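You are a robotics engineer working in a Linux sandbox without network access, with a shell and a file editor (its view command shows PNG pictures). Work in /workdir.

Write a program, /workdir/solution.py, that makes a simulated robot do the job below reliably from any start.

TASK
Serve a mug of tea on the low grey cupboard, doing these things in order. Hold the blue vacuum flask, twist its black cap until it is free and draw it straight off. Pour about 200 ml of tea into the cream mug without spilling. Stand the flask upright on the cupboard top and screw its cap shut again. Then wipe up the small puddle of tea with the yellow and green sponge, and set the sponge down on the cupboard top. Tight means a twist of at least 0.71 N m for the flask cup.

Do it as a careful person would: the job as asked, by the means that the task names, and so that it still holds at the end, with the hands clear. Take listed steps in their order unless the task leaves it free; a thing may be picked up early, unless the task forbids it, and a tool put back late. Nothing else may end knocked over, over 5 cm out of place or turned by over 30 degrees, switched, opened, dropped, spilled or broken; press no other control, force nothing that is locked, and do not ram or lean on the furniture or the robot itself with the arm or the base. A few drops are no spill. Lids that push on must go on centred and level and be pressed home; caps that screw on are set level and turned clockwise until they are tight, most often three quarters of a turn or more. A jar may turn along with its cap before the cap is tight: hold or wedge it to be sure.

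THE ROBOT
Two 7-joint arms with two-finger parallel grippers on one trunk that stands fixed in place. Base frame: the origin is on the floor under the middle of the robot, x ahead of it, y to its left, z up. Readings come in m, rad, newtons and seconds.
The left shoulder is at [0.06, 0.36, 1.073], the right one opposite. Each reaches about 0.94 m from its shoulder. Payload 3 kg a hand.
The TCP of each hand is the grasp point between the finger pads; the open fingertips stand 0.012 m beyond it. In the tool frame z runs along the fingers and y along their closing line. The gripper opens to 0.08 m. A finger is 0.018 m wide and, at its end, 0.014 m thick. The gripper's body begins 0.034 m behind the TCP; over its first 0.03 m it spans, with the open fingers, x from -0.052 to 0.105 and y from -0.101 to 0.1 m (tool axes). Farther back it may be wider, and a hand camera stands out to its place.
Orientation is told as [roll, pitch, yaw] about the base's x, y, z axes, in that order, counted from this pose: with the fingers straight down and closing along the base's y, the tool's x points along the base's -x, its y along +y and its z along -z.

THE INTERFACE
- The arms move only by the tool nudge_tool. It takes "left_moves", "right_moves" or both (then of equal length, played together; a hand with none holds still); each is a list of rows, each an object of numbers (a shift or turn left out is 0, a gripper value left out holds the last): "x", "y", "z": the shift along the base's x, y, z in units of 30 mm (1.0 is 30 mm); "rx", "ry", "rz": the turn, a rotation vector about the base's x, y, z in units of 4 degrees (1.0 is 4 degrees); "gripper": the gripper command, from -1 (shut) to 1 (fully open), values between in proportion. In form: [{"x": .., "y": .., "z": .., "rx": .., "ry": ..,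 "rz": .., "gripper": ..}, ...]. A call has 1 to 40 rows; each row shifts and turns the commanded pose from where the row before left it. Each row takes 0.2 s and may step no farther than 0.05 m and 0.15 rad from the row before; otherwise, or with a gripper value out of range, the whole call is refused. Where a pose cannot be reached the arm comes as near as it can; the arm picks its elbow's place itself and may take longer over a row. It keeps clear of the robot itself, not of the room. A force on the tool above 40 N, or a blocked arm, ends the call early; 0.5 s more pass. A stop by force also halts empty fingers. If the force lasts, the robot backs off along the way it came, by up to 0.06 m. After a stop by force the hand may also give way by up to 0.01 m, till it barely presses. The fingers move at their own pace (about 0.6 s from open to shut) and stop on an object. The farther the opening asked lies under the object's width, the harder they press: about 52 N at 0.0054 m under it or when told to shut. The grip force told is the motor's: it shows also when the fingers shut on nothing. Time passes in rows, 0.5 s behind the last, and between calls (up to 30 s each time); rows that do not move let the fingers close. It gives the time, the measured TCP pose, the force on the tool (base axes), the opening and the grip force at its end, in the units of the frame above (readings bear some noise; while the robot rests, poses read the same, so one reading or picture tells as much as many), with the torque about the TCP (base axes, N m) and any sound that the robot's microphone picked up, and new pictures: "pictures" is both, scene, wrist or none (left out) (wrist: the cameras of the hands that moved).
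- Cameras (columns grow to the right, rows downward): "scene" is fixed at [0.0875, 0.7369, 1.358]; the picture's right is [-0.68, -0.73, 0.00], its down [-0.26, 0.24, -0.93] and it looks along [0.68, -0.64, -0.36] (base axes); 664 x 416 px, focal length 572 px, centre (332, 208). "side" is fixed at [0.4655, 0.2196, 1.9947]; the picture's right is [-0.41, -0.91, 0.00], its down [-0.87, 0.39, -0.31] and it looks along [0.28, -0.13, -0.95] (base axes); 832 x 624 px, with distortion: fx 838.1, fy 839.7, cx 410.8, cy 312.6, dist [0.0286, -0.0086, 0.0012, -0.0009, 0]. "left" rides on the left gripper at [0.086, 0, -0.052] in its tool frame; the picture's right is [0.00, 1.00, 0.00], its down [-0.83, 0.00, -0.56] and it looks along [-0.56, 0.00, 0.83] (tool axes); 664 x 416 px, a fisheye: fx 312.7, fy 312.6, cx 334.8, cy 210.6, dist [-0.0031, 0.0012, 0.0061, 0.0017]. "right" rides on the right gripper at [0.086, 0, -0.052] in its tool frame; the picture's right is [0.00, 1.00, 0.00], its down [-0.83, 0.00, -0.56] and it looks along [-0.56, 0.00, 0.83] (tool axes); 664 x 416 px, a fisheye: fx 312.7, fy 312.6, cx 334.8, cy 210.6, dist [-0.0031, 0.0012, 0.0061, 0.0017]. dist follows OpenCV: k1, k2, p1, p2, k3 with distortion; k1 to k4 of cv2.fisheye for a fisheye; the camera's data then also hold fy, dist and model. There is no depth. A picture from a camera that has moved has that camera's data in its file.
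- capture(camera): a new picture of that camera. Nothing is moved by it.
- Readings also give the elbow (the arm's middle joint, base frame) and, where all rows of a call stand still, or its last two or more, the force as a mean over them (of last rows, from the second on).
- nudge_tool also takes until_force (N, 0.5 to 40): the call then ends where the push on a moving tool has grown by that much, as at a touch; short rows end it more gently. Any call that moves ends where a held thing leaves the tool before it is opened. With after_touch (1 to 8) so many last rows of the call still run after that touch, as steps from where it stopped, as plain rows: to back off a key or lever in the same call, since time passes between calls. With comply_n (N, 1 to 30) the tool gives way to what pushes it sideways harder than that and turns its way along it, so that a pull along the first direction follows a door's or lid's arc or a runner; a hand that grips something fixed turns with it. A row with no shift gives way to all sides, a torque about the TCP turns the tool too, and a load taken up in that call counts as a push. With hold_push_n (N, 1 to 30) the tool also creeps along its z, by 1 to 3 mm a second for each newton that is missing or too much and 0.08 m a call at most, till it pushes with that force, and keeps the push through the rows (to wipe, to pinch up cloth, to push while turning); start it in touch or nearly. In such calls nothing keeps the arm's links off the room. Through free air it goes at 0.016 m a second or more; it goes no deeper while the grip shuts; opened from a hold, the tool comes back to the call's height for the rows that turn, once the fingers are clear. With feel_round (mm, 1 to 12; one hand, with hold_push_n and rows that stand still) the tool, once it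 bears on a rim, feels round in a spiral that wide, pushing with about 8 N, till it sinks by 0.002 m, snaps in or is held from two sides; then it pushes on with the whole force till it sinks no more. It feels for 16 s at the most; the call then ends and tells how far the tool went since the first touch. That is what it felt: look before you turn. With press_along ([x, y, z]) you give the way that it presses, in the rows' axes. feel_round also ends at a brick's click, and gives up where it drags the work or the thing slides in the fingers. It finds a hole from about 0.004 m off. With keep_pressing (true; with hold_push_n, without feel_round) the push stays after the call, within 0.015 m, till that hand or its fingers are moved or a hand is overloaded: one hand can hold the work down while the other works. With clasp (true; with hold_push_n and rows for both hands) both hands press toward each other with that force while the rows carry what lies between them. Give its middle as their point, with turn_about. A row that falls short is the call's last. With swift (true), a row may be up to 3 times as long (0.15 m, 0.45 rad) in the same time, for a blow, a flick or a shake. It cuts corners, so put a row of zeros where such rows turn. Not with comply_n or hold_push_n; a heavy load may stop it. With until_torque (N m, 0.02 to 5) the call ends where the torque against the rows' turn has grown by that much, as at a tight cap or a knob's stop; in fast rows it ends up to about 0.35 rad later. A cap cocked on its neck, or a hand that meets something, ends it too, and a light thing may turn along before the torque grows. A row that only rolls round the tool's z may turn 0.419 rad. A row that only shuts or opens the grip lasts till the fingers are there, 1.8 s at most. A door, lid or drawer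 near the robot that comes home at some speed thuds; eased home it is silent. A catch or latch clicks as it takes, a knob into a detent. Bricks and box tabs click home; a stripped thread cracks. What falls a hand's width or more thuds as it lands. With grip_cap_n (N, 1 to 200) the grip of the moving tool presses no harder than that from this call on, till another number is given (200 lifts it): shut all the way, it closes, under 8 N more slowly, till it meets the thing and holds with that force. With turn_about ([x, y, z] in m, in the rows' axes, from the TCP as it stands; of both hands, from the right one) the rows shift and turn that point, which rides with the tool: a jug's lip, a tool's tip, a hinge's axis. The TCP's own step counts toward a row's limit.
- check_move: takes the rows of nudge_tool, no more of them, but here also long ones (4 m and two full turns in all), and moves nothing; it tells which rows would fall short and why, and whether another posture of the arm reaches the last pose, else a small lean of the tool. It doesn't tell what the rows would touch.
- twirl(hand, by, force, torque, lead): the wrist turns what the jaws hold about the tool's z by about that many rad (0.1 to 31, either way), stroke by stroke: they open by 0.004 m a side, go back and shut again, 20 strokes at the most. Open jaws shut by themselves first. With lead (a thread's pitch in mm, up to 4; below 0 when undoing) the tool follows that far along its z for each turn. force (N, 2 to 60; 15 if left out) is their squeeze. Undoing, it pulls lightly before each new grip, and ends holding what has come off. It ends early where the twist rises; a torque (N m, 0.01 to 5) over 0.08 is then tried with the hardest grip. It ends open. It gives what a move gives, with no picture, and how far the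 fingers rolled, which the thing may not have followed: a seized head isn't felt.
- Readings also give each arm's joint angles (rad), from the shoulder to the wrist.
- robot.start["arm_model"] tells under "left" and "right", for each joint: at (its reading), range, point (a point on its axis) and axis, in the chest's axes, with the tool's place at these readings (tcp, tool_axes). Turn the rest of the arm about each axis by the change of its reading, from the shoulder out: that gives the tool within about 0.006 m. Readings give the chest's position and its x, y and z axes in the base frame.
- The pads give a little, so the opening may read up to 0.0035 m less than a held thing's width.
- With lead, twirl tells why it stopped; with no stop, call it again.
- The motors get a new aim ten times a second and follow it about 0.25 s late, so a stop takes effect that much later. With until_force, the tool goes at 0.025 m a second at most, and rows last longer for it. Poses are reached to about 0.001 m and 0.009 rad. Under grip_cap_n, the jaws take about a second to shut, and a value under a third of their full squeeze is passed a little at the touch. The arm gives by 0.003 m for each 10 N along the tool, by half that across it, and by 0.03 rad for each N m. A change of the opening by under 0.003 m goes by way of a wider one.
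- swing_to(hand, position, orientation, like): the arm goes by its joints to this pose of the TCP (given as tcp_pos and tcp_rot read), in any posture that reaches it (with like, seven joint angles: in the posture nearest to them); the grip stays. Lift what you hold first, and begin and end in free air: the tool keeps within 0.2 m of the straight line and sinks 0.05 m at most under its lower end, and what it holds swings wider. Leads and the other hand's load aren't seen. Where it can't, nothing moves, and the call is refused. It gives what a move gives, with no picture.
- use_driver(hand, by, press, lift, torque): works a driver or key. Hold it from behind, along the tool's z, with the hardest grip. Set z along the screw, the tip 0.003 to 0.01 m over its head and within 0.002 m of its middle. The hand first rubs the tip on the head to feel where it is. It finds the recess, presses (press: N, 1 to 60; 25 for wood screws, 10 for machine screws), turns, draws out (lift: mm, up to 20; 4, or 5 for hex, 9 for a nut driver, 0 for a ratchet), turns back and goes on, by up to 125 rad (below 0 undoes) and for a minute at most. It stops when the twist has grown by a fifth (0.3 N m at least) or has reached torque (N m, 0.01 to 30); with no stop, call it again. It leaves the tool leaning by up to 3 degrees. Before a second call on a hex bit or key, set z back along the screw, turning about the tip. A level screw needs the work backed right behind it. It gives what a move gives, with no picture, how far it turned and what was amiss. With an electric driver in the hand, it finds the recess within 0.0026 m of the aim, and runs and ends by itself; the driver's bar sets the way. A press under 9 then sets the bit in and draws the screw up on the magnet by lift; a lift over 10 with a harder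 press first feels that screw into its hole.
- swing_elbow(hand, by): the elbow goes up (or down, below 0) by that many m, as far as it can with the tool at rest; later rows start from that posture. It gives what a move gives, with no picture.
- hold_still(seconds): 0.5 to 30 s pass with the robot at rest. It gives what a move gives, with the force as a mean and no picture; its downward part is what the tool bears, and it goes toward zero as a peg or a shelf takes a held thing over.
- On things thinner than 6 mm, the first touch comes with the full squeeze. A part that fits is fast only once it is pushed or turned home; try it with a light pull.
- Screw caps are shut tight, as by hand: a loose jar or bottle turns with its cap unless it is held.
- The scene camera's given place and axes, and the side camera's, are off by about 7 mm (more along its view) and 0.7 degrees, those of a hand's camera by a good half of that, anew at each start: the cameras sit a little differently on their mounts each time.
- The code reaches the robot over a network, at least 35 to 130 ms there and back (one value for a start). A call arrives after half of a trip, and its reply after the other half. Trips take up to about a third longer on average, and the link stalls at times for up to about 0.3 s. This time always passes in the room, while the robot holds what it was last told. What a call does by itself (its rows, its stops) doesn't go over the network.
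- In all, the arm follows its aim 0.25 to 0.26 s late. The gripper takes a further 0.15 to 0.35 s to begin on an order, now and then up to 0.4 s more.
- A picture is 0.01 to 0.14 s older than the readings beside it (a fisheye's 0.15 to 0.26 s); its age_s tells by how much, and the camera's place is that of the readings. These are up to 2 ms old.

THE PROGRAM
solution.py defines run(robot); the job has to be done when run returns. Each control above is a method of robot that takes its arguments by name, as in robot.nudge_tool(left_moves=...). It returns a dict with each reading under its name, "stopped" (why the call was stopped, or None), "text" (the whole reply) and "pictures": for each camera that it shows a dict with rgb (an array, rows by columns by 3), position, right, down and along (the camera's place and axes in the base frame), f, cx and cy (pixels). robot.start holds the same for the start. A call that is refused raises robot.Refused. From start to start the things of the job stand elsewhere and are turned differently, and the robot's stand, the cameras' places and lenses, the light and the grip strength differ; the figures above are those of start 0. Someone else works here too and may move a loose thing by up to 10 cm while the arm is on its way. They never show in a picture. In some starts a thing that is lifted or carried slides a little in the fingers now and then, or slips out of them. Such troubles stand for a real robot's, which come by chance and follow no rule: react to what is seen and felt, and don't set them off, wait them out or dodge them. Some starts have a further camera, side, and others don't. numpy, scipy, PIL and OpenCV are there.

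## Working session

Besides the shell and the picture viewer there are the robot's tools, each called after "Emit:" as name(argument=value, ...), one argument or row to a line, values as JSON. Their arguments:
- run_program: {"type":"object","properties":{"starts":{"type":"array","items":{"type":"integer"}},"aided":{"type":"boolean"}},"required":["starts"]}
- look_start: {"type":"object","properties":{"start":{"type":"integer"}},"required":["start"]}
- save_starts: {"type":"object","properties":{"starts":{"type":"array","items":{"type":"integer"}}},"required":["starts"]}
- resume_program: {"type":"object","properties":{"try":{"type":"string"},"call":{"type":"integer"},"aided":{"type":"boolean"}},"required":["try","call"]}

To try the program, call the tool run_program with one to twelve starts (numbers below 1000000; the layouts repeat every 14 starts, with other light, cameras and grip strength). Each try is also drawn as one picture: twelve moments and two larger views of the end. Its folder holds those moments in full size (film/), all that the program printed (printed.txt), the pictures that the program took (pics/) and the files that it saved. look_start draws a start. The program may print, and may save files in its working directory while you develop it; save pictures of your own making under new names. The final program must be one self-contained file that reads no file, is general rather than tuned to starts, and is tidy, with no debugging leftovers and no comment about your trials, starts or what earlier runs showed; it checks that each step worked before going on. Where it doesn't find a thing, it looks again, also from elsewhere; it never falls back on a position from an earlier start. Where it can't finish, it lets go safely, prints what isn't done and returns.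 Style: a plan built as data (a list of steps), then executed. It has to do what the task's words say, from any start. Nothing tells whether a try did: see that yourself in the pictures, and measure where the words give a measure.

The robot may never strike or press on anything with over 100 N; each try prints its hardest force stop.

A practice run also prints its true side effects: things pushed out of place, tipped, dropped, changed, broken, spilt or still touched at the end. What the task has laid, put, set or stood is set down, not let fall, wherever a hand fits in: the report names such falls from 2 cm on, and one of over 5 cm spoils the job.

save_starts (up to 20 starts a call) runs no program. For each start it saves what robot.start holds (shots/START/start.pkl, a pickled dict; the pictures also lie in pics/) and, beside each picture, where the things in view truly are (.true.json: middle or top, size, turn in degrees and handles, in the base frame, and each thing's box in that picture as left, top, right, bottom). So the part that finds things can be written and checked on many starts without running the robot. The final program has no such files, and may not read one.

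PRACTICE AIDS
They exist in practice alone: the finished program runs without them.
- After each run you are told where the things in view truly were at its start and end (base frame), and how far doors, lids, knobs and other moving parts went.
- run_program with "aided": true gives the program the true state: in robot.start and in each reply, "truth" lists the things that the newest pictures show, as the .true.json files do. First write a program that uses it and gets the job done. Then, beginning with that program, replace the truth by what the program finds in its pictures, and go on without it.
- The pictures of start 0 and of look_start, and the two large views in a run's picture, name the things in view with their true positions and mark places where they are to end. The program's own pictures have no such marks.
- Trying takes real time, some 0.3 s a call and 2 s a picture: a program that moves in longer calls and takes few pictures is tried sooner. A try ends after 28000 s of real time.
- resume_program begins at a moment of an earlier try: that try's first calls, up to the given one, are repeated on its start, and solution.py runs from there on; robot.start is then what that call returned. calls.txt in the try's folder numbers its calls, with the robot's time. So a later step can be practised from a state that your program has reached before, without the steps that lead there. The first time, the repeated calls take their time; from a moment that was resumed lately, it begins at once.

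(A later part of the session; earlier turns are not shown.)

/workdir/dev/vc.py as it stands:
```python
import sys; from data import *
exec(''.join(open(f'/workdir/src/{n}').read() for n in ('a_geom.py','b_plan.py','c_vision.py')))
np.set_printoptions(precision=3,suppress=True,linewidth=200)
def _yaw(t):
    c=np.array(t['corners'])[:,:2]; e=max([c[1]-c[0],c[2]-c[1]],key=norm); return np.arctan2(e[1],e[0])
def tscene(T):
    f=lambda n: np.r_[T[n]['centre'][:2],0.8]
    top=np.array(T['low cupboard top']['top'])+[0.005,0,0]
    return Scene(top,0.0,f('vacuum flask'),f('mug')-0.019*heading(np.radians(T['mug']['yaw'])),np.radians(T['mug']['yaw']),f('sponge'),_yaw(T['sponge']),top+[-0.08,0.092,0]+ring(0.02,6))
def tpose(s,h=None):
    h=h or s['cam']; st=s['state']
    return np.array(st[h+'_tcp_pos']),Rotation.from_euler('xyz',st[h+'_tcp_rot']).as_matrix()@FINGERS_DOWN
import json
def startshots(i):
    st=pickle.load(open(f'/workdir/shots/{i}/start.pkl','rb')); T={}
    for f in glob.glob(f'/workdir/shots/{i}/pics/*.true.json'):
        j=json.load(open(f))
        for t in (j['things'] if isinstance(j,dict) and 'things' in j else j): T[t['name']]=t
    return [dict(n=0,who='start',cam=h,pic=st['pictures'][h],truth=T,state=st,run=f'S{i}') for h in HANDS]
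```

```bash
cd /workdir; cat src/c_vision.py
```

```text
# ---------------------------------------------------------------- seeing
# A thing is found by laying the outline of its known shape over a map of its colour.
# Each finder tells where the thing matches best, and how well (1 is a crisp match).

PAD_OUTLINE = np.array([(1.1, 42.4, 15.5), (1.1, 54.1, 15.3), (1.1, 54.1, -0.5), (-16.9, 52.7, -1.8),
                        (-16.9, 43.8, -1.3), (-16.9, 43.7, 4.3), (-7.9, 40.0, 10.7)]) / 1000
SPONGE_GREEN = 0.007  # the thickness of its green layer
WALL_TINT = 0.009     # the strip of the top that takes on the wall's colour


def ramp(values, low, high):
    return np.clip((values - low) / (high - low), 0, 1)


@dataclass
class Lens:
    """What is learnt about a camera: how far off its given place it sits, and how it shows the grey top."""
    shift: np.ndarray = field(default_factory=lambda: np.zeros(3))
    grey: np.ndarray = None


class View:
    """A picture of a hand's fisheye camera."""

    def __init__(self, picture, lens):
        self.lens = lens
        self.axes = np.stack([picture[name] for name in ("right", "down", "along")], 1)
        self.given_place = np.array(picture["position"])
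        self.focal = np.array([picture["f"], picture["fy"]])
        self.centre = np.array([picture["cx"], picture["cy"]])
        self.bend = np.r_[np.array(picture["dist"])[::-1], 1.0]
        self.logs = np.log(cv2.GaussianBlur(picture["rgb"].astype(np.float32), (0, 0), 0.8) + 8)
        if lens.grey is None:
            lens.grey = np.median(self.logs, (0, 1))

    @property
    def eye(self):
        return self.given_place + self.axes @ self.lens.shift

    def colour(self, name):
        """A map, from 0 to 1, of how well each pixel matches the colour."""
        red, green, blue = np.moveaxis(self.logs - self.lens.grey, -1, 0)
        warm = red - blue
        maps = {
            "blue": lambda: ramp(-warm, 0.1, 0.6),
            "bluish": lambda: 0.6 * ramp(-warm, 0.03, 0.2) + 0.4 * ramp(-warm, 0.2, 0.6),
            "green": lambda: ramp(green - np.maximum(red, blue), 0.06, 0.28),
            "dark": lambda: ramp(-green, -0.1, 0.55),
            "light": lambda: ramp(green, -1.5, 1.5),
            "grey": lambda: 1 - ramp(warm, 0.015, 0.09),
            "cream": lambda: ramp(warm, 0.03, 0.16) * ramp(-warm, -0.5, -0.36) * ramp(green, -0.6, -0.35),
            "tea": lambda: ramp(warm, 0.1, 0.22) * ramp(-green, -0.1, 0.05) * ramp(green, -1.0, -0.8),
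        }
        return maps[name]()

    def pixels(self, points):
        local = (points - self.eye) @ self.axes
        off_axis = np.hypot(local[..., 0], local[..., 1]) + 1e-9
        angle = np.arctan2(off_axis, local[..., 2])
        bent = angle * np.polyval(self.bend, np.minimum(angle, 1.3) ** 2)
        return self.centre + self.focal * local[..., :2] * (bent / off_axis)[..., None]

    def holds(self, pixels):
        size = np.array(self.logs.shape[1::-1])
        return ((pixels > 2) & (pixels < size - 3)).all(-1) & (norm((pixels - self.centre) / self.focal) < 1.02)

    @staticmethod
    def sample(image, pixels):
        flat = pixels.reshape(-1, 2)
        return ndimage.map_coordinates(image, flat.T[::-1], order=1, mode="nearest").reshape(pixels.shape[:-1])

    def at(self, image, points):
        """The image's values at these points; 0 where they are out of view."""
        pixels = self.pixels(points)
        return self.sample(image, pixels) * self.holds(pixels)

    def contrast(self, image, points, outward):
        """For each outline of a batch, by how much the image is higher inside it than outside."""
        points, outward = (a.reshape(len(a), -1, 3) for a in np.broadcast_arrays(points, outward))
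        pixels = self.pixels(points)
        step = unit(self.pixels(points + 1e-4 * outward) - pixels)
        rise = sum(weight * (self.sample(image, pixels - reach * step) - self.sample(image, pixels + reach * step))
                   for reach, weight in ((1, 0.7), (3, 0.3), (8, 0.15)))
        seen = self.holds(pixels)
        return (rise * seen).mean(1) / np.maximum(seen.mean(1), 0.6)

    def hidden(self, points, posts, margin):
        """Which points lie behind or in front of one of the upright cylinders."""
        hidden = np.zeros(points.shape[:-1], bool)
        for foot, radius, height in posts:
            for z in foot[2] + np.linspace(0, height, 2 + int(height / 0.012)):
                share = (z - self.eye[2]) / (points[..., 2:] - self.eye[2])
                hidden |= norm((self.eye + share * (points - self.eye) - foot)[..., :2]) < radius + margin
        return hidden


def best_of(score, trials, count=1):
    """The trials (rows of parameters) that score best; score takes a batch of them."""
    scores = np.concatenate([score(part) for part in np.array_split(trials, len(trials) // 2000 + 1)])
    return trials[np.argsort(-scores)[:count]]


def climb(score, trials, spread, rounds=9):
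    """Refine the best of the trials by a shrinking random search: the parameters and their score."""
    random = np.random.default_rng(0)
    best, spread = best_of(score, trials)[0], np.array(spread, float)
    for _ in range(rounds):
        near = best + spread * np.r_[np.zeros((1, len(best))), random.normal(size=(119, len(best)))]
        elite = best_of(score, near, 12)
        best, spread = elite[:4].mean(0), np.maximum(1.2 * elite.std(0), 0.45 * spread)
    return best, score(best[None])[0]


def around(centres, *offsets):
    """Each of the centres, with every combination of the offsets added."""
    steps = np.stack(grid(*offsets), 1)
    return (np.reshape(centres, (-1, 1, len(offsets))) + steps).reshape(-1, len(offsets))


def span(reach, step):
    return np.arange(-round(reach / step), round(reach / step) + 1) * step


def lifted(trials, height):
    return np.c_[trials[:, :2], np.full(len(trials), height)]


def polygon_outline(eye, corners, count):
    """Points along the edges of convex polygons, with the way out of them as the eye sees it."""
    edge = np.roll(corners, -1, -2) - corners
    outward = unit(np.cross(edge, corners - eye))
    outward *= np.sign((outward * (corners - corners.mean(-2, keepdims=True))).sum(-1, keepdims=True))
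    points = corners[..., None, :] + np.linspace(0.12, 0.88, count)[:, None] * edge[..., None, :]
    return points, outward[..., None, :]


def cylinder_outline(eye, foot, axis, radius, low, high, open_top=False):
    """The sides and the near edges of the ends (the far one of an open top) of a batch of cylinders."""
    foot, axis = (a[:, None] for a in np.broadcast_arrays(foot, axis))
    radial = eye - foot - ((eye - foot) * axis).sum(-1, keepdims=True) * axis
    toward, across = unit(radial), unit(np.cross(axis, radial))
    tangent = np.arccos(np.minimum(radius / norm(radial), 0.99))
    arc, rise = np.linspace(-0.85, 0.85, 12), np.linspace(0.05, 0.95, 12)
    top = np.pi + (np.pi - tangent) * arc if open_top else tangent * arc
    angle = np.hstack([np.repeat(tangent, 12, 1), np.repeat(-tangent, 12, 1), tangent * arc, top])[..., None]
    height = low + (high - low) * np.r_[rise, rise, np.zeros(12), np.ones(12)][:, None]
    end = np.repeat([0, 0, -1, 1], 12)[:, None]
    normal = np.cos(angle) * toward + np.sin(angle) * across
    return foot + height * axis + radius * normal, np.where(end == 0, normal, end * axis)


def rectangle(middle, yaw, size):
    """The corners of a batch of level rectangles."""
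    corners = np.array([(1, 1, 0), (-1, 1, 0), (-1, -1, 0), (1, -1, 0)]) * np.r_[size[:2], 0] / 2
    return middle[:, None] + corners @ turn(np.multiply.outer(-yaw, UP))


def calibrate(view, pos, axes):
    """Learn the camera's true place from the pads of its open hand; tells whether they were found."""
    pads, dark = pos + np.stack([PAD_OUTLINE, PAD_OUTLINE * [1, -1, 1]]) @ axes.T, view.colour("dark")

    def score(shifts):
        return view.contrast(dark, *polygon_outline(view.eye, pads - (shifts @ view.axes.T)[:, None, None], 5))

    trials = around(np.zeros(3), span(0.012, 0.0015), span(0.015, 0.0015), span(0.021, 0.003))
    shift, match = climb(score, trials, [0.001, 0.001, 0.002])
    if match > 0.6:
        view.lens.shift = view.lens.shift + shift
    return match > 0.6


def learn_grey(view, points):
    pixels = view.pixels(points)
    columns, rows = pixels[view.holds(pixels)].astype(int).T
    if len(rows) > 20:
        view.lens.grey = np.median(view.logs[rows, columns], 0)


def flask_score(views, colour, ends=True):
    """Scores rows of the flask's place (as if upright through its grip) and of its lean in x and y."""
    maps = [(view, view.colour(colour)) for view in views]

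    def score(trials):
        axis = unit(lifted(trials[:, 3:], 1.0))
        feet, total = trials[:, :3] + FLASK_GRIP * (UP - axis), 0
        for view, blue in maps:
            outline = cylinder_outline(view.eye, feet, axis, FLASK_R, FOOT_TOP, SHOULDER)
            left, right, *rims = (view.contrast(blue, *(a[:, k:k + 12] for a in outline))
                                  for k in range(0, 48 if ends else 24, 12))
            total += (left + right + 2 * np.minimum(left, right) + sum(rims)) / (4 + ends)
        return total / len(maps) - 30 * norm(trials[:, 3:]) ** 2
    return score


def discover_flask(views):
    """The flask's foot, searched all over the space in front of the robot."""
    maps = [(view, cv2.blur(view.colour("blue"), (15, 15))) for view in views]
    heights = np.array([-0.035, 0.03, 0.08, 0.13, 0.18, 0.235])

    def filled(trials):
        facing = [trials[:, :3] + FLASK_R * unit((view.eye - trials[:, :3]) * [1, 1, 0]) for view in views]
        return sum(view.at(blue, wall[:, None] + np.outer(heights, UP)) @ [-1, 1, 1, 1, 1, -1]
                   for (view, blue), wall in zip(maps, facing))

    likely = best_of(filled, around([0.8, 0, 0.75, 0, 0], span(0.36, 0.018), span(0.63, 0.018), span(0.3, 0.02), 0, 0), 30)
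    trials = around(likely, *[span(0.012, 0.006)] * 3, 0, 0)
    found, match = climb(flask_score(views, "blue"), trials, [0.004, 0.004, 0.005, 0, 0])
    return found[:3], match


def find_flask(view, scene):
    """The flask's foot, seen from afar, wherever it stands on the top."""
    trials = np.pad(scene.spots(0.005).reshape(-1, 3), ((0, 0), (0, 2)))
    found, match = climb(flask_score([view], "blue"), trials, [0.003, 0.003, 0, 0, 0])
    return found[:3], match


def refine_flask(view, foot, rise=0.0):
    """The flask's foot, seen from just in front of it: near foot, and up to rise higher or lower."""
    trials = around([*foot, 0, 0], span(0.018, 0.0015), span(0.018, 0.0015), span(rise, 0.003), 0, 0)
    found, match = climb(flask_score([view], "bluish", rise > 0), trials, [0.001, 0.001, rise / 15, 0.008, 0.008])
    return found[:3], match


def find_top(views, flask):
    """The middle and the yaw of the top on which the flask stands, from its back and side edges."""
    maps = [(view, view.colour("grey")) for view in views]

    def score(trials):
        corners = rectangle(lifted(trials, flask[2]), trials[:, 2], TOP_SIZE)
        return np.mean([view.contrast(grey, *(a[:, (0, 2, 3)] for a in polygon_outline(view.eye, corners, 12)))
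                        for view, grey in maps], 0)

    trials = around([*flask[:2], 0], span(0.2, 0.016), span(0.4, 0.016), span(0.3, 0.075))
    (x, y, yaw), match = climb(score, trials, [0.01, 0.01, 0.04])
    return np.array([x, y, flask[2]]) + WALL_TINT * heading(yaw), yaw, match


def find_mug(views, scene):
    """The foot of the mug."""
    maps = [(view, view.colour("cream"), view.colour("light")) for view in views]
    rim = ring(MUG_R - 0.002, 24)

    def score(trials):
        feet, total = lifted(trials, scene.top[2]), 0
        for view, cream, light in maps:
            total += view.contrast(cream, *cylinder_outline(view.eye, feet, UP, MUG_R, 0, MUG_H, True))
            on, inside = (view.at(light, feet[:, None] + MUG_H * UP + share * rim) for share in (1, 0.84))
            total += 0.7 * np.clip(10 * (on - inside), -1, 1).mean(1)
        return total / len(maps)

    found, match = climb(score, scene.spots(0.005).reshape(-1, 3)[:, :2], [0.003, 0.003], 6)
    return np.r_[found, scene.top[2]], match


def find_handle(view, scene):
    """The azimuth of the mug's handle: where a cream loop shows, or else where the view is blocked."""
    azimuths, arc = np.radians(np.arange(0, 360, 4.0)), np.linspace(-0.9, 1.1, 9)
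    reach, height = MUG_R + 0.033 * np.cos(arc), 0.052 + 0.028 * np.sin(arc)
    loops = scene.mug + heading(azimuths)[:, None] * reach[:, None] + np.outer(height, UP)
    blockers = [(scene.mug, MUG_R, MUG_H)] + [(scene.flask, FLASK_R, CAP_TOP)] * (scene.flask is not None)
    seen = (view.at(view.colour("cream"), loops) - 0.55) * ~view.hidden(loops, blockers, 0.003)
    return azimuths[np.argmax(ndimage.gaussian_filter1d(seen.sum(1), 1, mode="wrap"))]


def find_sponge(views, scene):
    """The middle and the yaw of the sponge."""
    maps = [(view, view.colour("green")) for view in views]
    height = scene.top[2] + SPONGE_SIZE[2]

    def filled(trials):
        points = lifted(trials, height)[:, None] + np.vstack([ring(0.012, 5), ring(0.03, 9)])
        return sum(view.at(green, points).mean(1) for view, green in maps)

    def score(trials):
        corners, total = rectangle(lifted(trials, height), trials[:, 2], SPONGE_SIZE), 0
        for view, green in maps:
            points, outward = polygon_outline(view.eye, corners, 8)
            total += view.contrast(green, points - SPONGE_GREEN * (outward[..., 2:] < 0) * UP, outward)
        return total / len(maps)

    likely = best_of(filled, scene.spots(0.008).reshape(-1, 3) * [1, 1, 0])
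    trials = around(likely, span(0.02, 0.004), span(0.02, 0.004), np.radians(np.arange(0, 180, 10)))
    (x, y, yaw), match = climb(score, trials, [0.003, 0.003, 0.08])
    return np.array([x, y, scene.top[2]]), yaw, match


def find_puddle(views, scene):
    """Points all over the largest patch of tea on the top."""
    spots = scene.spots(0.003, 0.008)
    wet = np.any([(view.at(view.colour("tea"), spots) > 0.5) & ~view.hidden(spots, scene.posts(), 0.008)
                  for view in views], 0)
    labels, _ = ndimage.label(ndimage.binary_opening(wet, np.ones((2, 2))))
    return spots[labels == 1 + np.argmax(np.bincount(labels[labels > 0] - 1, minlength=1))]


def find_cap_slide(view, pos, axes):
    """How far the cap has slid out of the hand at this pose, from its rim against the blue flask below."""
    slides = np.arange(-0.008, 0.03, 0.001)
    rim = CAP_R * heading(np.linspace(-0.4, 0.4, 9)) + np.outer(CAP_GRIP - CAP_RIM + slides, UP)[:, None]
    return slides[np.argmin(view.contrast(view.colour("blue"), pos + rim @ axes.T, axes[:, 2]))]
```

```bash
cd /workdir; cat src/d_body.py; cat src/e_job.py; cat dev/aid0.py
```

```text
# ---------------------------------------------------------------- the robot

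class Failed(Exception):
    """A step did not work."""


class Body:
    """The robot's controls, in poses, metres and newtons."""

    def __init__(self, robot):
        self.robot, self.now = robot, robot.start
        chest = np.array(self.now["chest position"])
        self.arms = {hand: Arm(self.now["arm_model"][hand], chest) for hand in HANDS}
        self.load = {hand: OPEN_HAND for hand in HANDS}
        self.lens_shift = {hand: np.zeros(3) for hand in HANDS}

    def call(self, control, **arguments):
        self.now = getattr(self.robot, control)(**arguments)
        return self.now["stopped"]

    def pose(self, hand):
        axes = Rotation.from_euler("xyz", self.now[hand + "_tcp_rot"]).as_matrix() @ FINGERS_DOWN
        return np.array(self.now[hand + "_tcp_pos"]), axes

    def joints(self, hand):
        return np.array(self.now[hand + "_joint angles"])

    def opening(self, hand):
        return self.now[hand + "_grip_width"]

    def twist(self, hand):
        return self.now[hand + "_torque"][2]

    def balls(self, hand):
        return self.arms[hand].balls(self.joints(hand), self.load[hand])

    def weigh(self, hand, seconds):
        """The weight on the hand, as a mean."""
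        self.call("hold_still", seconds=seconds)
        return -self.now[hand + "_mean force"][2]

    def look(self, hand):
        return View(self.robot.capture(camera=hand)["pictures"][hand], self.lens_shift[hand])

    def grip(self, hand, force=None):
        """Shut the hand with this force, or open it."""
        self.call("nudge_tool", **{hand + "_moves": [{"gripper": -1 if force else 1}]}, grip_cap_n=force or 200)
        self.call("hold_still", seconds=0.5)
        if not force:
            self.load[hand] = OPEN_HAND

    def follow(self, hand, pos, axes, step=0.02, swivel=0.07, start=None, **options):
        """Go through the poses, from the pose start if given; tells why the robot stopped, if it did."""
        pos = np.reshape(pos, (-1, 3))
        (last, last_axes), rows = start or self.pose(hand), []
        for goal, goal_axes in zip(pos, np.broadcast_to(axes, (len(pos), 3, 3))):
            shift, spin = goal - last, turn_between(last_axes, goal_axes)
            count = int(np.ceil(max(norm(shift) / step, norm(spin) / swivel, 1e-3)))
            row = np.r_[shift / 0.03, np.degrees(spin) / 4] / count
            rows += [dict(zip(("x", "y", "z", "rx", "ry", "rz"), row.tolist()))] * count
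            last, last_axes = goal, goal_axes
        for first in range(0, len(rows), 40):
            stopped = self.call("nudge_tool", **{hand + "_moves": rows[first:first + 40]}, **options)
            if stopped:
                return stopped
        return None

    def move(self, hand, pos, axes, **options):
        """Like follow, where nothing should be met."""
        stopped = self.follow(hand, pos, axes, **options)
        if stopped:
            raise Failed(f"the {hand} hand was stopped: {stopped}")
        if norm(self.pose(hand)[0] - np.reshape(pos, (-1, 3))[-1]) > 0.008:
            raise Failed(f"the {hand} hand fell short")

    def shift(self, hand, by, spin=0.0, **options):
        """Shift the hand and turn it about the vertical."""
        pos, axes = self.pose(hand)
        return self.follow(hand, pos + by, turn(spin * UP) @ axes, **options)

    def go(self, hand, goal, scene):
        """Bring the arm to the posture goal through free air; tells whether there was a way."""
        arm, last = self.arms[hand], self.joints(hand)
        way = route(arm, scene, self.load[hand], last, goal, self.balls(OTHER[hand]))
        for node in way or ():
            legs = int(np.ceil(np.abs((node - last) * [1, 1.5, 1, 1.5, 0.8, 1, 0.5]).max() / 0.9))
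            for q in np.linspace(last, node, legs + 1)[1:]:
                self.swing(hand, q)
            last = node
        return way is not None

    def swing(self, hand, q):
        pos, axes = self.arms[hand].frames(q)[:2]
        with warnings.catch_warnings():
            warnings.simplefilter("ignore")  # a level hand has many equal sets of angles
            angles = Rotation.from_matrix(axes @ FINGERS_DOWN).as_euler("xyz")
        try:
            stopped = self.call("swing_to", hand=hand, position=pos.tolist(), orientation=angles.tolist(),
                                like=q.tolist())
        except self.robot.Refused:
            stopped = self.follow(hand, *self.arms[hand].frames(np.linspace(self.joints(hand), q, 12)[1:])[:2])
        if stopped:
            raise Failed(f"the {hand} arm was stopped: {stopped}")


# ---------------------------------------------------------------- the job

TEA_ML, NEWTON_PER_ML = 200, 0.00981


class Job:
    def __init__(self, robot):
        self.body = Body(robot)
        self.arms = self.body.arms
        self.scene = Scene()
        self.holder = self.capper = self.wiper = None
        self.hold = Hold()
        self.poured = 0.0

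    def go(self, hand, goal):
        """Bring the arm to a posture; the other arm makes way if it has to."""
        if self.body.go(hand, goal, self.scene):
            return
        other = OTHER[hand]
        if not (self.body.load[other] is OPEN_HAND and self.body.go(other, Arm.HOME, self.scene)
                and self.body.go(hand, goal, self.scene)):
            raise Failed(f"no free way for the {hand} arm")

    def view(self, hand, target, avoid=None, **options):
        """A picture of the target from a good place, keeping clear of the balls avoid."""
        others = self.body.balls(OTHER[hand])
        if avoid is not None:
            others = np.vstack([others, avoid.reshape(-1, 4)])
        for q in viewpoints(self.arms[hand], self.scene, self.body.load[hand], self.body.joints(hand), target,
                            others, **options)[:4]:
            if self.body.go(hand, q, self.scene):
                return self.body.look(hand)
        raise Failed("no place to look from")

    def survey(self):
        views = []
        for hand in HANDS:
            arm = self.arms[hand]
            self.body.move(hand, [0.6, arm.shoulder[1] * 0.55, 1.33], top_axes(0.0, -0.15), step=0.04)
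            views.append(self.body.look(hand))
        self.see_scene(views)

    def take_flask(self):
        body = self.body
        for _ in range(4):
            station = plan_station(self.scene, self.arms)
            if not station:
                raise Failed("no way to hold the flask")
            self.holder, self.capper = station.holder, OTHER[station.holder]
            planned = self.scene.flask
            self.go(self.capper, Arm.HOME)
            self.go(self.holder, station.grasp.joints[-1])
            self.see_flask([body.look(self.holder)])
            if norm(self.scene.flask - planned) < 0.012:
                break
        self.station = station
        self.close_on_flask(azimuth_of(station.grasp.axes[0][:, 2]))
        if norm(station.spot - planned) > 0:
            self.stand_flask()

    def close_on_flask(self, azimuth):
        body, hand = self.body, self.holder
        for back in (0.06, 0.03, 0.012, 0.0):
            pos, axes = Hold().standing(self.scene.flask, azimuth)
            if (pos - body.pose(hand)[0]) @ axes[:, 2] > back - 0.02:
                body.move(hand, pos - back * axes[:, 2], axes, step=0.008)
                self.see_flask([body.look(hand)])
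        body.grip(hand, 200)
        if not 0.069 < body.opening(hand) < 0.078:
            raise Failed("the flask is not in the hand")
        self.hold = Hold()
        body.load[hand] = self.hold.balls()

    def stand_flask(self):
        body, hand, station = self.body, self.holder, self.station
        pos, axes = body.pose(hand)
        options = carries(self.arms[hand], self.scene, self.hold, body.joints(hand), pos + axes @ self.hold.foot,
                          azimuth_of(axes[:, 2]), station.spot, station.azimuth)
        if not options:
            raise Failed("no way to carry the flask")
        path = options[0][1]
        self.scene.flask = None
        body.move(hand, np.vstack([path.pos[:-3], path.pos[-1] + 0.012 * UP]), path.axes[:-2])
        if not body.shift(hand, -0.03 * UP, step=0.003, until_force=3):
            raise Failed("the flask met no top")
        for _ in range(4):
            if body.weigh(hand, 1) < 1:
                break
            body.shift(hand, -0.0007 * UP)
        body.grip(hand)
        self.scene.flask = station.spot
        body.shift(hand, -0.008 * heading(station.azimuth))
        self.see_flask([body.look(hand)])
        self.close_on_flask(station.azimuth)

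    def flask_foot(self):
        pos, axes = self.body.pose(self.holder)
        foot = pos + axes @ self.hold.foot
        return np.r_[(pos + PALM_GAP * axes[:, 2])[:2], foot[2]]

    def open_cap(self):
        body, hand = self.body, self.capper
        grasps = cap_grasps(self.arms[hand], self.scene, self.flask_foot())
        if not grasps:
            raise Failed("the cap is out of reach")
        grasp = grasps[0]
        self.go(hand, grasp.joints[-1])
        body.move(hand, grasp.pos[0] + 0.04 * UP, grasp.axes[0])
        body.look(hand)
        body.move(hand, grasp.pos[0], grasp.axes[0], step=0.005, until_force=4)
        body.grip(hand, 200)
        body.shift(hand, 0.0004 * UP, spin=0.7, swivel=0.035)
        for _ in range(3):
            stopped = body.call("twirl", hand=hand, by=-12, force=35, lead=-4)
            if body.opening(hand) < 0.078:
                break
        else:
            raise Failed(f"the cap did not come free: {stopped}")
        body.grip(hand, 200)
        body.look(hand)
        body.move(hand, grasp.pos[-1], body.pose(hand)[1], step=0.005, until_force=8)
        body.load[hand] = CAP_HAND
        body.look(hand)

    def pour(self):
        body, hand, arm = self.body, self.holder, self.arms[self.holder]
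        self.see_mug([self.view(self.capper, self.scene.mug + MUG_H * UP)])
        pour = plan_pour(arm, self.scene, self.hold, body.joints(hand), tilts(arm, self.scene, self.hold)[:10])
        if not pour:
            raise Failed("no way to pour")
        swept = arm.balls(np.vstack([pour.carry.joints[::2], pour.tilt.joints[::2]]), body.load[hand])
        self.see_mug([self.view(self.capper, self.scene.mug + MUG_H * UP, swept)])
        self.scene.flask = None
        body.move(hand, pour.carry.pos[:-3], pour.carry.axes[:-3])
        body.move(hand, pour.tilt.pos[0], pour.tilt.axes[0])
        body.look(hand), body.look(self.capper)

        def pose_at(tilt):
            pos = [np.interp(tilt, TILTS, pour.tilt.pos[:, i]) for i in range(3)]
            return np.array(pos), self.hold.tool_axes(pour.azimuth, pour.side * tilt)

        def tip(start, end, **options):
            pos, axes = zip(*(pose_at(t) for t in np.linspace(start, end, 2 + int(abs(end - start) / 0.07))[1:]))
            body.move(hand, pos, np.array(axes), start=pose_at(start), **options)
            return end

        tilt = tip(0, np.radians(48))
        full = body.weigh(hand, 30)
        body.look(hand), body.look(self.capper)
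        while self.poured < TEA_ML - 7 and tilt < TILTS[-1]:
            degrees = np.clip(0.7 * (TEA_ML - self.poured) / 35, 0.25, 3.0)
            tilt = tip(tilt, tilt + np.radians(degrees), swivel=0.012)
            if self.poured > 25:
                body.weigh(hand, 3)
            self.poured = (full - body.weigh(hand, 2 if self.poured < 25 else 12)) / NEWTON_PER_ML
        body.look(hand), body.look(self.capper)
        tip(tilt, 0)
        self.poured = (full - body.weigh(hand, 20)) / NEWTON_PER_ML
        print(f"poured {self.poured:.0f} ml")

    def shut_cap(self):
        body, hand = self.body, self.capper
        grasp = cap_grasps(self.arms[hand], self.scene, self.flask_foot())[0]
        self.go(hand, grasp.joints[-1])
        body.move(hand, grasp.pos[-1], grasp.axes[0])
        body.look(hand)
        body.follow(hand, grasp.pos[0] - 0.004 * UP, grasp.axes[0], step=0.004, until_force=5)
        body.call("twirl", hand=hand, by=12, force=35, lead=4, torque=0.95)
        body.grip(hand, 200)
        for _ in range(8):
            body.shift(hand, np.zeros(3), spin=-0.015, swivel=0.01)
            if body.twist(hand) > 0.9:
                break
        else:
            raise Failed("the cap is not tight")
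        body.grip(hand)
        body.shift(hand, 0.05 * UP)

    def release_flask(self):
        body, hand = self.body, self.holder
        self.go(self.capper, Arm.HOME)
        body.grip(hand)
        body.shift(hand, -BACK_OFF * body.pose(hand)[1][:, 2], step=0.008)
        self.see_flask([body.look(hand)])
        self.go(hand, Arm.HOME)

    def take_sponge(self):
        body = self.body
        self.see_puddle([self.view("left", self.scene.puddle.mean(0), slope=1.2)])
        for _ in range(4):
            plan = plan_sponge(self.scene, self.arms)
            if not plan:
                raise Failed("no way to take the sponge")
            _, hand, grasp = plan
            planned = self.scene.sponge
            self.go(hand, grasp.joints[-1])
            self.see_sponge([body.look(hand)])
            if norm(self.scene.sponge - planned) < 0.01:
                break
        self.wiper, self.sponge_grasp = hand, grasp
        body.move(hand, grasp.pos[::-1], grasp.axes[::-1], step=0.005, until_force=4)
        body.grip(hand, 12)
        body.load[hand] = SPONGE_HAND

    def wipe(self):
        body, hand = self.body, self.wiper
        carry, strokes = plan_wipe(self.arms[hand], self.scene, body.joints(hand), *body.pose(hand))
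        self.sponge_way = carry
        body.move(hand, carry.pos[:-2], carry.axes[:-2])
        body.look(hand)
        body.follow(hand, carry.pos[-1] - 0.01 * UP, carry.axes[-1], step=0.005, until_force=2.5)
        body.follow(hand, strokes.pos, strokes.axes, step=0.015, start=(strokes.pos[0], strokes.axes[0]),
                    hold_push_n=5, press_along=[0, 0, -1])
        body.shift(hand, 0.018 * UP)

    def lay_sponge_down(self):
        body, hand, carry = self.body, self.wiper, self.sponge_way
        body.move(hand, carry.pos[-3:1:-1], carry.axes[-3:1:-1])
        body.follow(hand, carry.pos[0] - 0.01 * UP, carry.axes[0], step=0.004, until_force=2)
        body.grip(hand)
        body.move(hand, self.sponge_grasp.pos[-1], self.sponge_grasp.axes[-1])
        body.look(hand)
        self.see_puddle([self.view("left", self.scene.puddle.mean(0), slope=1.2)])
        for hand in HANDS:
            self.go(hand, Arm.HOME)


PLAN = ["survey", "take_flask", "open_cap", "pour", "stand_flask", "shut_cap", "release_flask", "take_sponge", "wipe", "lay_sponge_down"]


def run(robot):
    job = Job(robot)
    for step in PLAN:
        print("==", step)
        getattr(job, step)()

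# ---- development harness: truth instead of vision, and a log
import time as _t
np.set_printoptions(precision=3,suppress=True,linewidth=200)
TRUTH={}
def _upd(r):
    for t in r.get('truth',[]): TRUTH[t['name']]=t
def _yaw(t):
    c=np.array(t['corners'])[:,:2]; e=max([c[1]-c[0],c[2]-c[1]],key=norm); return np.arctan2(e[1],e[0])
def _f(n): return np.r_[TRUTH[n]['centre'][:2],0.8]
def see_scene(s,v):
    top=np.array(TRUTH['low cupboard top']['top'])+[0.005,0,0]
    s.scene=Scene(top,0.0,_f('vacuum flask'),_f('mug'),np.radians(TRUTH['mug']['yaw']),_f('sponge'),_yaw(TRUTH['sponge']),top+[-0.08,0.092,0]+np.vstack([ring(0.04,12),ring(0.02,6)])*[1.2,0.95,1])
def see_flask(s,v): s.scene.flask=_f('vacuum flask')
def see_mug(s,v): s.scene.mug=_f('mug'); s.scene.handle=np.radians(TRUTH['mug']['yaw'])
def see_sponge(s,v): s.scene.sponge=_f('sponge'); s.scene.sponge_yaw=_yaw(TRUTH['sponge'])
Job.see_scene=see_scene; Job.see_flask=see_flask; Job.see_mug=see_mug; Job.see_sponge=see_sponge; Job.see_puddle=lambda s,v:None
class Spy:
    def __init__(s,robot):
        s._r=robot; s.start=robot.start; s.Refused=robot.Refused; s.n=0; s.last=robot.start; s.pics=[]; _upd(robot.start)
    def __getattr__(s,name):
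        def f(**kw):
            s.n+=1
            try: r=getattr(s._r,name)(**kw)
            except s.Refused as e: print(s.n,'REFUSED',name,e); raise
            _upd(r)
            if name=='capture':
                import pickle,sys
                who=sys._getframe(2).f_code.co_name
                if who=='view': who=sys._getframe(3).f_code.co_name+'.view'
                s.pics.append(dict(n=s.n,who=who,cam=kw['camera'],pic={k:v for k,v in r['pictures'][kw['camera']].items() if k!='rgb'},
                    png=cv2.imencode('.png',r['pictures'][kw['camera']]['rgb'])[1],truth=dict(TRUTH),state={k:v for k,v in s.last.items() if k.startswith(('left_','right_'))}))
                return r
            s.last=r; out=f"{s.n} {r['time']:.0f}s {name[:5]}"
            for h in HANDS:
                R=Rotation.from_euler('xyz',r[h+'_tcp_rot']).as_matrix()@FINGERS_DOWN; p=np.array(r[h+'_tcp_pos'])
                if h+'_moves' in kw or kw.get('hand')==h or (name=='hold_still' and r[h+'_grip_width']<0.078):
                    out+=f" {h[0]} {p} w{r[h+'_grip_width']*1000:.1f} F{np.array(r.get(h+'_mean force',r[h+'_force']))} Tz{r[h+'_torque'][2]}"
                    if r[h+'_grip_width']<0.078 and TRUTH:
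                        n=min(('vacuum flask','flask cup','sponge'),key=lambda n:norm(np.array(TRUTH[n]['centre'])-p-(0.04*R[:,0] if n=='vacuum flask' else 0)) if n in TRUTH else 9)
                        out+=f" {n[:7]}@{np.round((np.array(TRUTH[n]['centre'])-p)@R*1000).astype(int)} t{TRUTH[n].get('tilt')}"
            ex=[l for l in r['text'].split('\n') if not l.startswith(('left_','right_','chest','time','truth')) and 'joints allow' not in l]
            for n in ('vacuum flask','mug','sponge'):
                if n in TRUTH:
                    c=np.array(TRUTH[n]['centre']); o=s.__dict__.setdefault('old',{}).get(n,c); s.old[n]=c
                    held=any(r[h+'_grip_width']<0.078 and norm(np.array(r[h+'_tcp_pos'])-c)<0.07 for h in HANDS)
                    if norm(c-o)>0.003 and not held: out+=f' MOVED {n} {o}->{c}'
            print(out,*[e[:90] for e in ex]); return r
        return f
_run=run
def run(robot):
    import pickle,traceback
    spy=Spy(robot); t0=_t.time()
    try: _run(spy)
    except Exception: traceback.print_exc(file=__import__('sys').stdout)
    pickle.dump(spy.pics,open('shots.pkl','wb')); print('END real %.0fs'%(_t.time()-t0))
```

```bash
cd /workdir; ls runs | tail -60; cat dev/xhead.py; cat dev/x3.py; cat dev/x4.py; cat dev/v7.py
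```

```text
002_start10
003_start10
004_start10
005_start10
006_start10
007_start24
007_start38
008_start11
009_start0
009_start1
009_start13
009_start3
009_start5
009_start6
009_start8
009_start9
010_start0
011_start0
012_start8
013_start109
013_start123
013_start137
013_start151
013_start165
013_start179
013_start25
013_start39
013_start53
013_start67
013_start81
013_start95

# ---- experiment helpers
np.set_printoptions(precision=4,suppress=True,linewidth=220)
def mkbody(robot):
    st=dict(robot.start); st.setdefault('arm_model',MODEL); robot.start=st
    return Body(robot)
def tr(b,n):
    for t in b.now.get('truth',[]):
        if t['name']==n: return t
    return dict(centre=[0,0,0],yaw=None,tilt=None)
def log(b,h,tag=''):
    r=b.now; p,R=b.pose(h); c=tr(b,'flask cup'); f=tr(b,'vacuum flask')
    ex=[l for l in r['text'].split('\n') if not l.startswith(('left_','right_','chest','time','truth')) and 'joints allow' not in l]
    print(tag,f"{r['time']:.1f}",p,'z',R[:,2],f"j7 {b.joints(h)[6]:.2f} w{b.opening(h)*1000:.1f}",'F',r[h+'_force'],'T',r[h+'_torque'],'cap',np.array(c['centre']),c.get('yaw'),c.get('tilt'),'fl',np.array(f['centre']),f.get('yaw'),f.get('tilt'),*[e[:100] for e in ex])
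def lg(b,h,tag=''):
    r=b.now; p,R=b.pose(h); f=tr(b,'vacuum flask'); c=tr(b,'flask cup')
    ax=unit(np.array(c['centre'])-f['centre'])
    ex=[l for l in r['text'].split('\n') if not l.startswith(('left_','right_','chest','time','truth')) and 'joints allow' not in l]
    print(tag,f"{r['time']:.1f}",p,f"w{b.opening(h)*1000:.1f} g{r[h+'_grip_force']}",'F',r[h+'_force'],'Ttool',np.round(np.array(r[h+'_torque'])@R,2),'off',np.round((np.array(f['centre'])-p)@R*1000).astype(int),'ax',np.round(ax@R,2),f.get('yaw'),f.get('tilt'),*[e[:150] for e in ex])
def run(robot):
    b=mkbody(robot); h='left'
    b.call('hold_still',seconds=0.5); lg(b,h,'start')
    for k in range(6):
        b.shift(h,0.008*UP); lg(b,h,'up')
    for k in range(10):
        b.shift(h,np.array([-0.012,0,0])); lg(b,h,'side')
    for k in range(5):
        b.call('hold_still',seconds=2); lg(b,h,'still')
    for k in range(8):
        b.shift(h,np.array([0,0.03*(-1)**k,0])); lg(b,h,'side')
    for k in range(5):
        b.call('hold_still',seconds=10); lg(b,h,'still')
    for k in range(8):
        b.shift(h,np.array([0,0.03*(-1)**k,0])); lg(b,h,'side')

def _x(robot):
    job=Job(robot); b=job.body; out=[]
    job.survey()
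    h='right'; job.holder=h
    gr=flask_grasps(job.arms[h],job.scene)
    az,g=gr[0]
    job.go(h,g.joints[-1]); b.look(h); job.see_flask(0)
    job.close_on_flask(az)
    state={}
    def watch(n,h,tag):
        p,R=b.pose(h); f=TRUTH[n]; off=(np.array(f['centre'])-p)@R*1000
        ax=unit(np.array(TRUTH['flask cup']['centre'])-f['centre'])@R if n!='sponge' else np.zeros(3)
        o=state.setdefault(n,off)
        if norm(off-o)>2.9: out.append(f"EVENT {n} {tag} t={b.now['time']:.0f} z={p[2]:.3f} {o.round()}->{off.round()} ax{ax.round(2)} tilt {f.get('tilt')} w{b.opening(h)*1000:.1f} F{b.now[h+'_force']} stop {b.now['stopped']} sound {b.now.get('sound')}"); state[n]=off
    for rep in range(2):
        state.clear(); watch('vacuum flask',h,'')
        for k in range(3): b.shift(h,0.02*UP); watch('vacuum flask',h,f'r{rep} up{k}')
        for k in range(8): b.shift(h,np.array([-0.05*(-1)**k,0,0])); watch('vacuum flask',h,f'r{rep} side{k}')
        b.shift(h,-0.08*UP,step=0.005,until_force=3); b.shift(h,-0.001*UP)
        b.grip(h); job.see_flask(0)
        if TRUTH['vacuum flask'].get('tilt',0)>10: break
        if rep==0: job.close_on_flask(az)
    b.shift(h,-BACK_OFF*b.pose(h)[1][:,2]); job.go(h,Arm.HOME)
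    job.take_sponge(); h=job.wiper; watch('sponge',h,'')
    for k in range(3): b.shift(h,0.02*UP); watch('sponge',h,f'up{k}')
    for k in range(8): b.shift(h,np.array([-0.05*(-1)**k,0,0])); watch('sponge',h,f'side{k}')
    return out
def run(robot):
    import io,contextlib,traceback
    spy=Spy(robot); buf=io.StringIO(); out=[]
    with contextlib.redirect_stdout(buf):
        try: out=_x(spy)
        except Exception: traceback.print_exc(file=buf)
    open('log.txt','w').write(buf.getvalue())
    print('\n'.join([l[:200] for l in buf.getvalue().split('\n') if 'MOVED' in l or 'Failed' in l or 'Error' in l]+out))
from vc import *
import time
mm=lambda a:str((np.asarray(a)*1000).round().astype(int))
def survey(shots,verbose=True):
    t0=time.time(); T=tscene(shots[0]['truth'])
    V=[View(s['pic'],Lens()) for s in shots]
    m=[calibrate(v,*tpose(s)) for v,s in zip(V,shots)]
    f,qf=discover_flask(V)
    for v in V: learn_grey(v,f+np.vstack([ring(r,24) for r in(.06,.09,.12)]))
    top,yaw,qt=find_top(V,f); sc=Scene(top,yaw,f)
    for v in V: learn_grey(v,sc.spots(.02,.02))
    sc.mug,qm=find_mug(V,sc); sc.handle=find_handle(V[0],sc); sc.sponge,sc.sponge_yaw,qs=find_sponge(V,sc); sc.puddle=find_puddle(V,sc)
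    if verbose: print(shots[0]['run'][-7:],int(all(m)),'fl',mm(sc.flask-T.flask),f'{qf:.2f} top',mm((top-T.top)[:2]),f'{np.degrees(yaw):.1f} {qt:.2f} mug',mm((sc.mug-T.mug)[:2]),f'{np.degrees(wrap(sc.handle-T.handle)):.0f} {qm:.2f} sp',mm((sc.sponge-T.sponge)[:2]),f'{np.degrees(wrap(sc.sponge_yaw-T.sponge_yaw,np.pi)):.0f} {qs:.2f} pud',len(sc.puddle),mm((sc.puddle.mean(0)-T.puddle.mean(0))[:2]) if len(sc.puddle) else '',f'{time.time()-t0:.1f}s')
    return sc,{s['cam']:v.lens for s,v in zip(shots,V)}
if __name__=='__main__':
    for r in RUNS: survey(load(r)[:2])
    for i in range(20): survey(startshots(i))
```

```bash
cd /workdir; cat dev/x1.py dev/x2.py; cat dev/common.py; cat dev/w6.py; cat summ.py
```

```text
def run(robot):
    b=mkbody(robot); h='right'
    b.call('hold_still',seconds=0.5); log(b,h,'start')
    for stroke in range(3):
        b.grip(h); 
        j7=b.joints(h)[6]; print('j7',j7)
        b.shift(h,np.zeros(3),spin=-0.3,swivel=0.14); s=np.sign(b.joints(h)[6]-j7)
        back=(2.0-s*b.joints(h)[6])
        b.shift(h,np.zeros(3),spin=-back/2,swivel=0.14); b.shift(h,np.zeros(3),spin=-back/2,swivel=0.14); log(b,h,'back')
        b.grip(h,35); log(b,h,'grip')
        for k in range(16):
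            b.call('nudge_tool',right_moves=[dict(z=0.004*0.25/6.283/2/0.03,rz=np.degrees(0.125)/4)]*2); log(b,h,f'{stroke}.{k}')
            if abs(b.twist(h))>1.5: break
        if abs(b.twist(h))>1.5: break
    for k in range(6):
        b.call('nudge_tool',right_moves=[dict(z=0.001/0.03)]); log(b,h,'pull')
def run(robot):
    b=mkbody(robot); h='right'
    b.call('hold_still',seconds=0.5); log(b,h,'start'); print(b.joints('right'),b.joints('left'))
    print([t for t in b.now['truth'] if 'flask' in t['name']])
    b.grip(h,35); log(b,h,'grip')
    for k in range(4):
        b.call('nudge_tool',right_moves=[dict(rz=np.degrees(0.03)/4)]); log(b,h,f'ccw'); print('   left',b.now['left_force'],b.now['left_torque'])
    for k in range(8):
        b.call('nudge_tool',right_moves=[dict(rz=-np.degrees(0.03)/4)]); log(b,h,f'cw'); print('   left',b.now['left_force'],b.now['left_torque'])
    for k in range(4):
        b.call('nudge_tool',right_moves=[dict(rz=np.degrees(0.03)/4)]); log(b,h,f'ccw')
    for k in range(6):
        b.call('nudge_tool',right_moves=[dict(z=0.001/0.03)]); log(b,h,'pull'); print('   left',b.now['left_force'],b.now['left_torque'])
    for k in range(6):
        b.call('nudge_tool',right_moves=[dict(rz=np.degrees(0.06)/4)]); log(b,h,f'ccw')
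import pickle,json,glob,sys,time
for f in sorted(glob.glob('/workdir/src/[a-z]_*.py')): exec(compile(open(f).read(),f,'exec'))
np.set_printoptions(precision=3,suppress=True,linewidth=180)
def truth(i):
    T={}
    for f in glob.glob(f'/workdir/shots/{i%14}/pics/*.true.json'):
        for t in json.load(open(f))['things']: T[t['name']]=t
    return T
S0=pickle.load(open('/workdir/shots/0/start.pkl','rb'))
ARMS={h:Arm(S0['arm_model'][h],np.array(S0['chest position'])) for h in HANDS}
def sponge_yaw(t):
    c=np.array(t['corners'])[:,:2]; e=[c[1]-c[0],c[2]-c[1]]; e=max(e,key=norm); return np.arctan2(e[1],e[0])
def true_scene(T):
    top=np.array(T['low cupboard top']['top'])+[0.005,0,0]
    f=lambda n:np.r_[T[n]['centre'][:2],0.8]
    return Scene(top,0.0,f('vacuum flask'),f('mug')-0.019*heading(np.radians(T['mug']['yaw'])),np.radians(T['mug']['yaw']),f('sponge'),sponge_yaw(T['sponge']),top+[-0.08,0.092,0]+np.vstack([ring(0.04,12),ring(0.02,6)])*[1.15,0.9,1])
from v7 import *
for r in RUNS:
    S=load(r); sc0,L=survey(S[:2],False); out={}
    for s in S[2:]:
        p,R=tpose(s); T=tscene(s['truth']); v=View(s['pic'],L[s['cam']]); w=s['who']
        if w in('take_flask','close_on_flask','release_flask','stand_flask'):
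            back=(T.flask-p)@R[:,2]-.003
            if back<.024: continue
            first=w=='take_flask'
            e,q=refine_flask(v,sc0.flask if first else T.flask+[.003,.002,0],.03*first); q2=max(refine_flask(v,T.flask+d*R[:,1])[1] for d in(-.075,-.04,.04,.075))
            out.setdefault('fl',[]).append(f"{back*1000:.0f}:{np.round((e-T.flask)@R*1000,1)} {q:.2f}/{q2:.2f}")
        if w=='pour.view' or (w=='pour' and s['state'][s['cam']+'_grip_width']>0 and norm(p[:2]-np.array(s['truth']['flask cup']['centre'][:2]))<.03):
            e,q=find_mug([v],T); h=find_handle(v,replace(T,mug=e,flask=None))
            out.setdefault('mug',[]).append(f"{norm(v.eye-T.mug):.2f}:{mm((e-T.mug)[:2])} {np.degrees(wrap(h-T.handle)):.0f} {q:.2f}")
        if w in('take_sponge','lay_sponge_down','take_sponge.view','lay_sponge_down.view'):
            e,y,q=find_sponge([v],T)
            out.setdefault('sp',[]).append(f"{mm((e-T.sponge)[:2])} {np.degrees(wrap(y-T.sponge_yaw,np.pi)):.0f} {q:.2f} pud{len(find_puddle([v],T))}")
    for k,o in out.items(): print(r[-7:],k,*o,sep=' | ')
    print('   cap',[(s['who'],round(find_cap_slide(View(s['pic'],L[s['cam']]),*tpose(s))*1000)) for s in S if s['who'] in('open_cap','shut_cap') and s['state'][s['cam']+'_grip_width']<.078])
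    T=tscene(S[0]['truth']); print('   far',[(mm(e-T.flask),round(float(q),2)) for e,q in (find_flask(View(s['pic'],L[s['cam']]),T) for s in S[:2])])
import pickle,json,glob,sys
for i in range(20):
    s=pickle.load(open(f'shots/{i}/start.pkl','rb'))
    T={}
    for f in glob.glob(f'shots/{i}/pics/*.true.json'):
        for t in json.load(open(f))['things']: T[t['name']]=t
    print(i,list(s['pictures']),s['left_tcp_pos'],s['right_tcp_pos'],s['chest position'],s['pictures']['scene']['position'])
    for n in sorted(T):
        t=dict(T[n]);t.pop('box',None);t.pop('name')
        print('    ',n,t)
```

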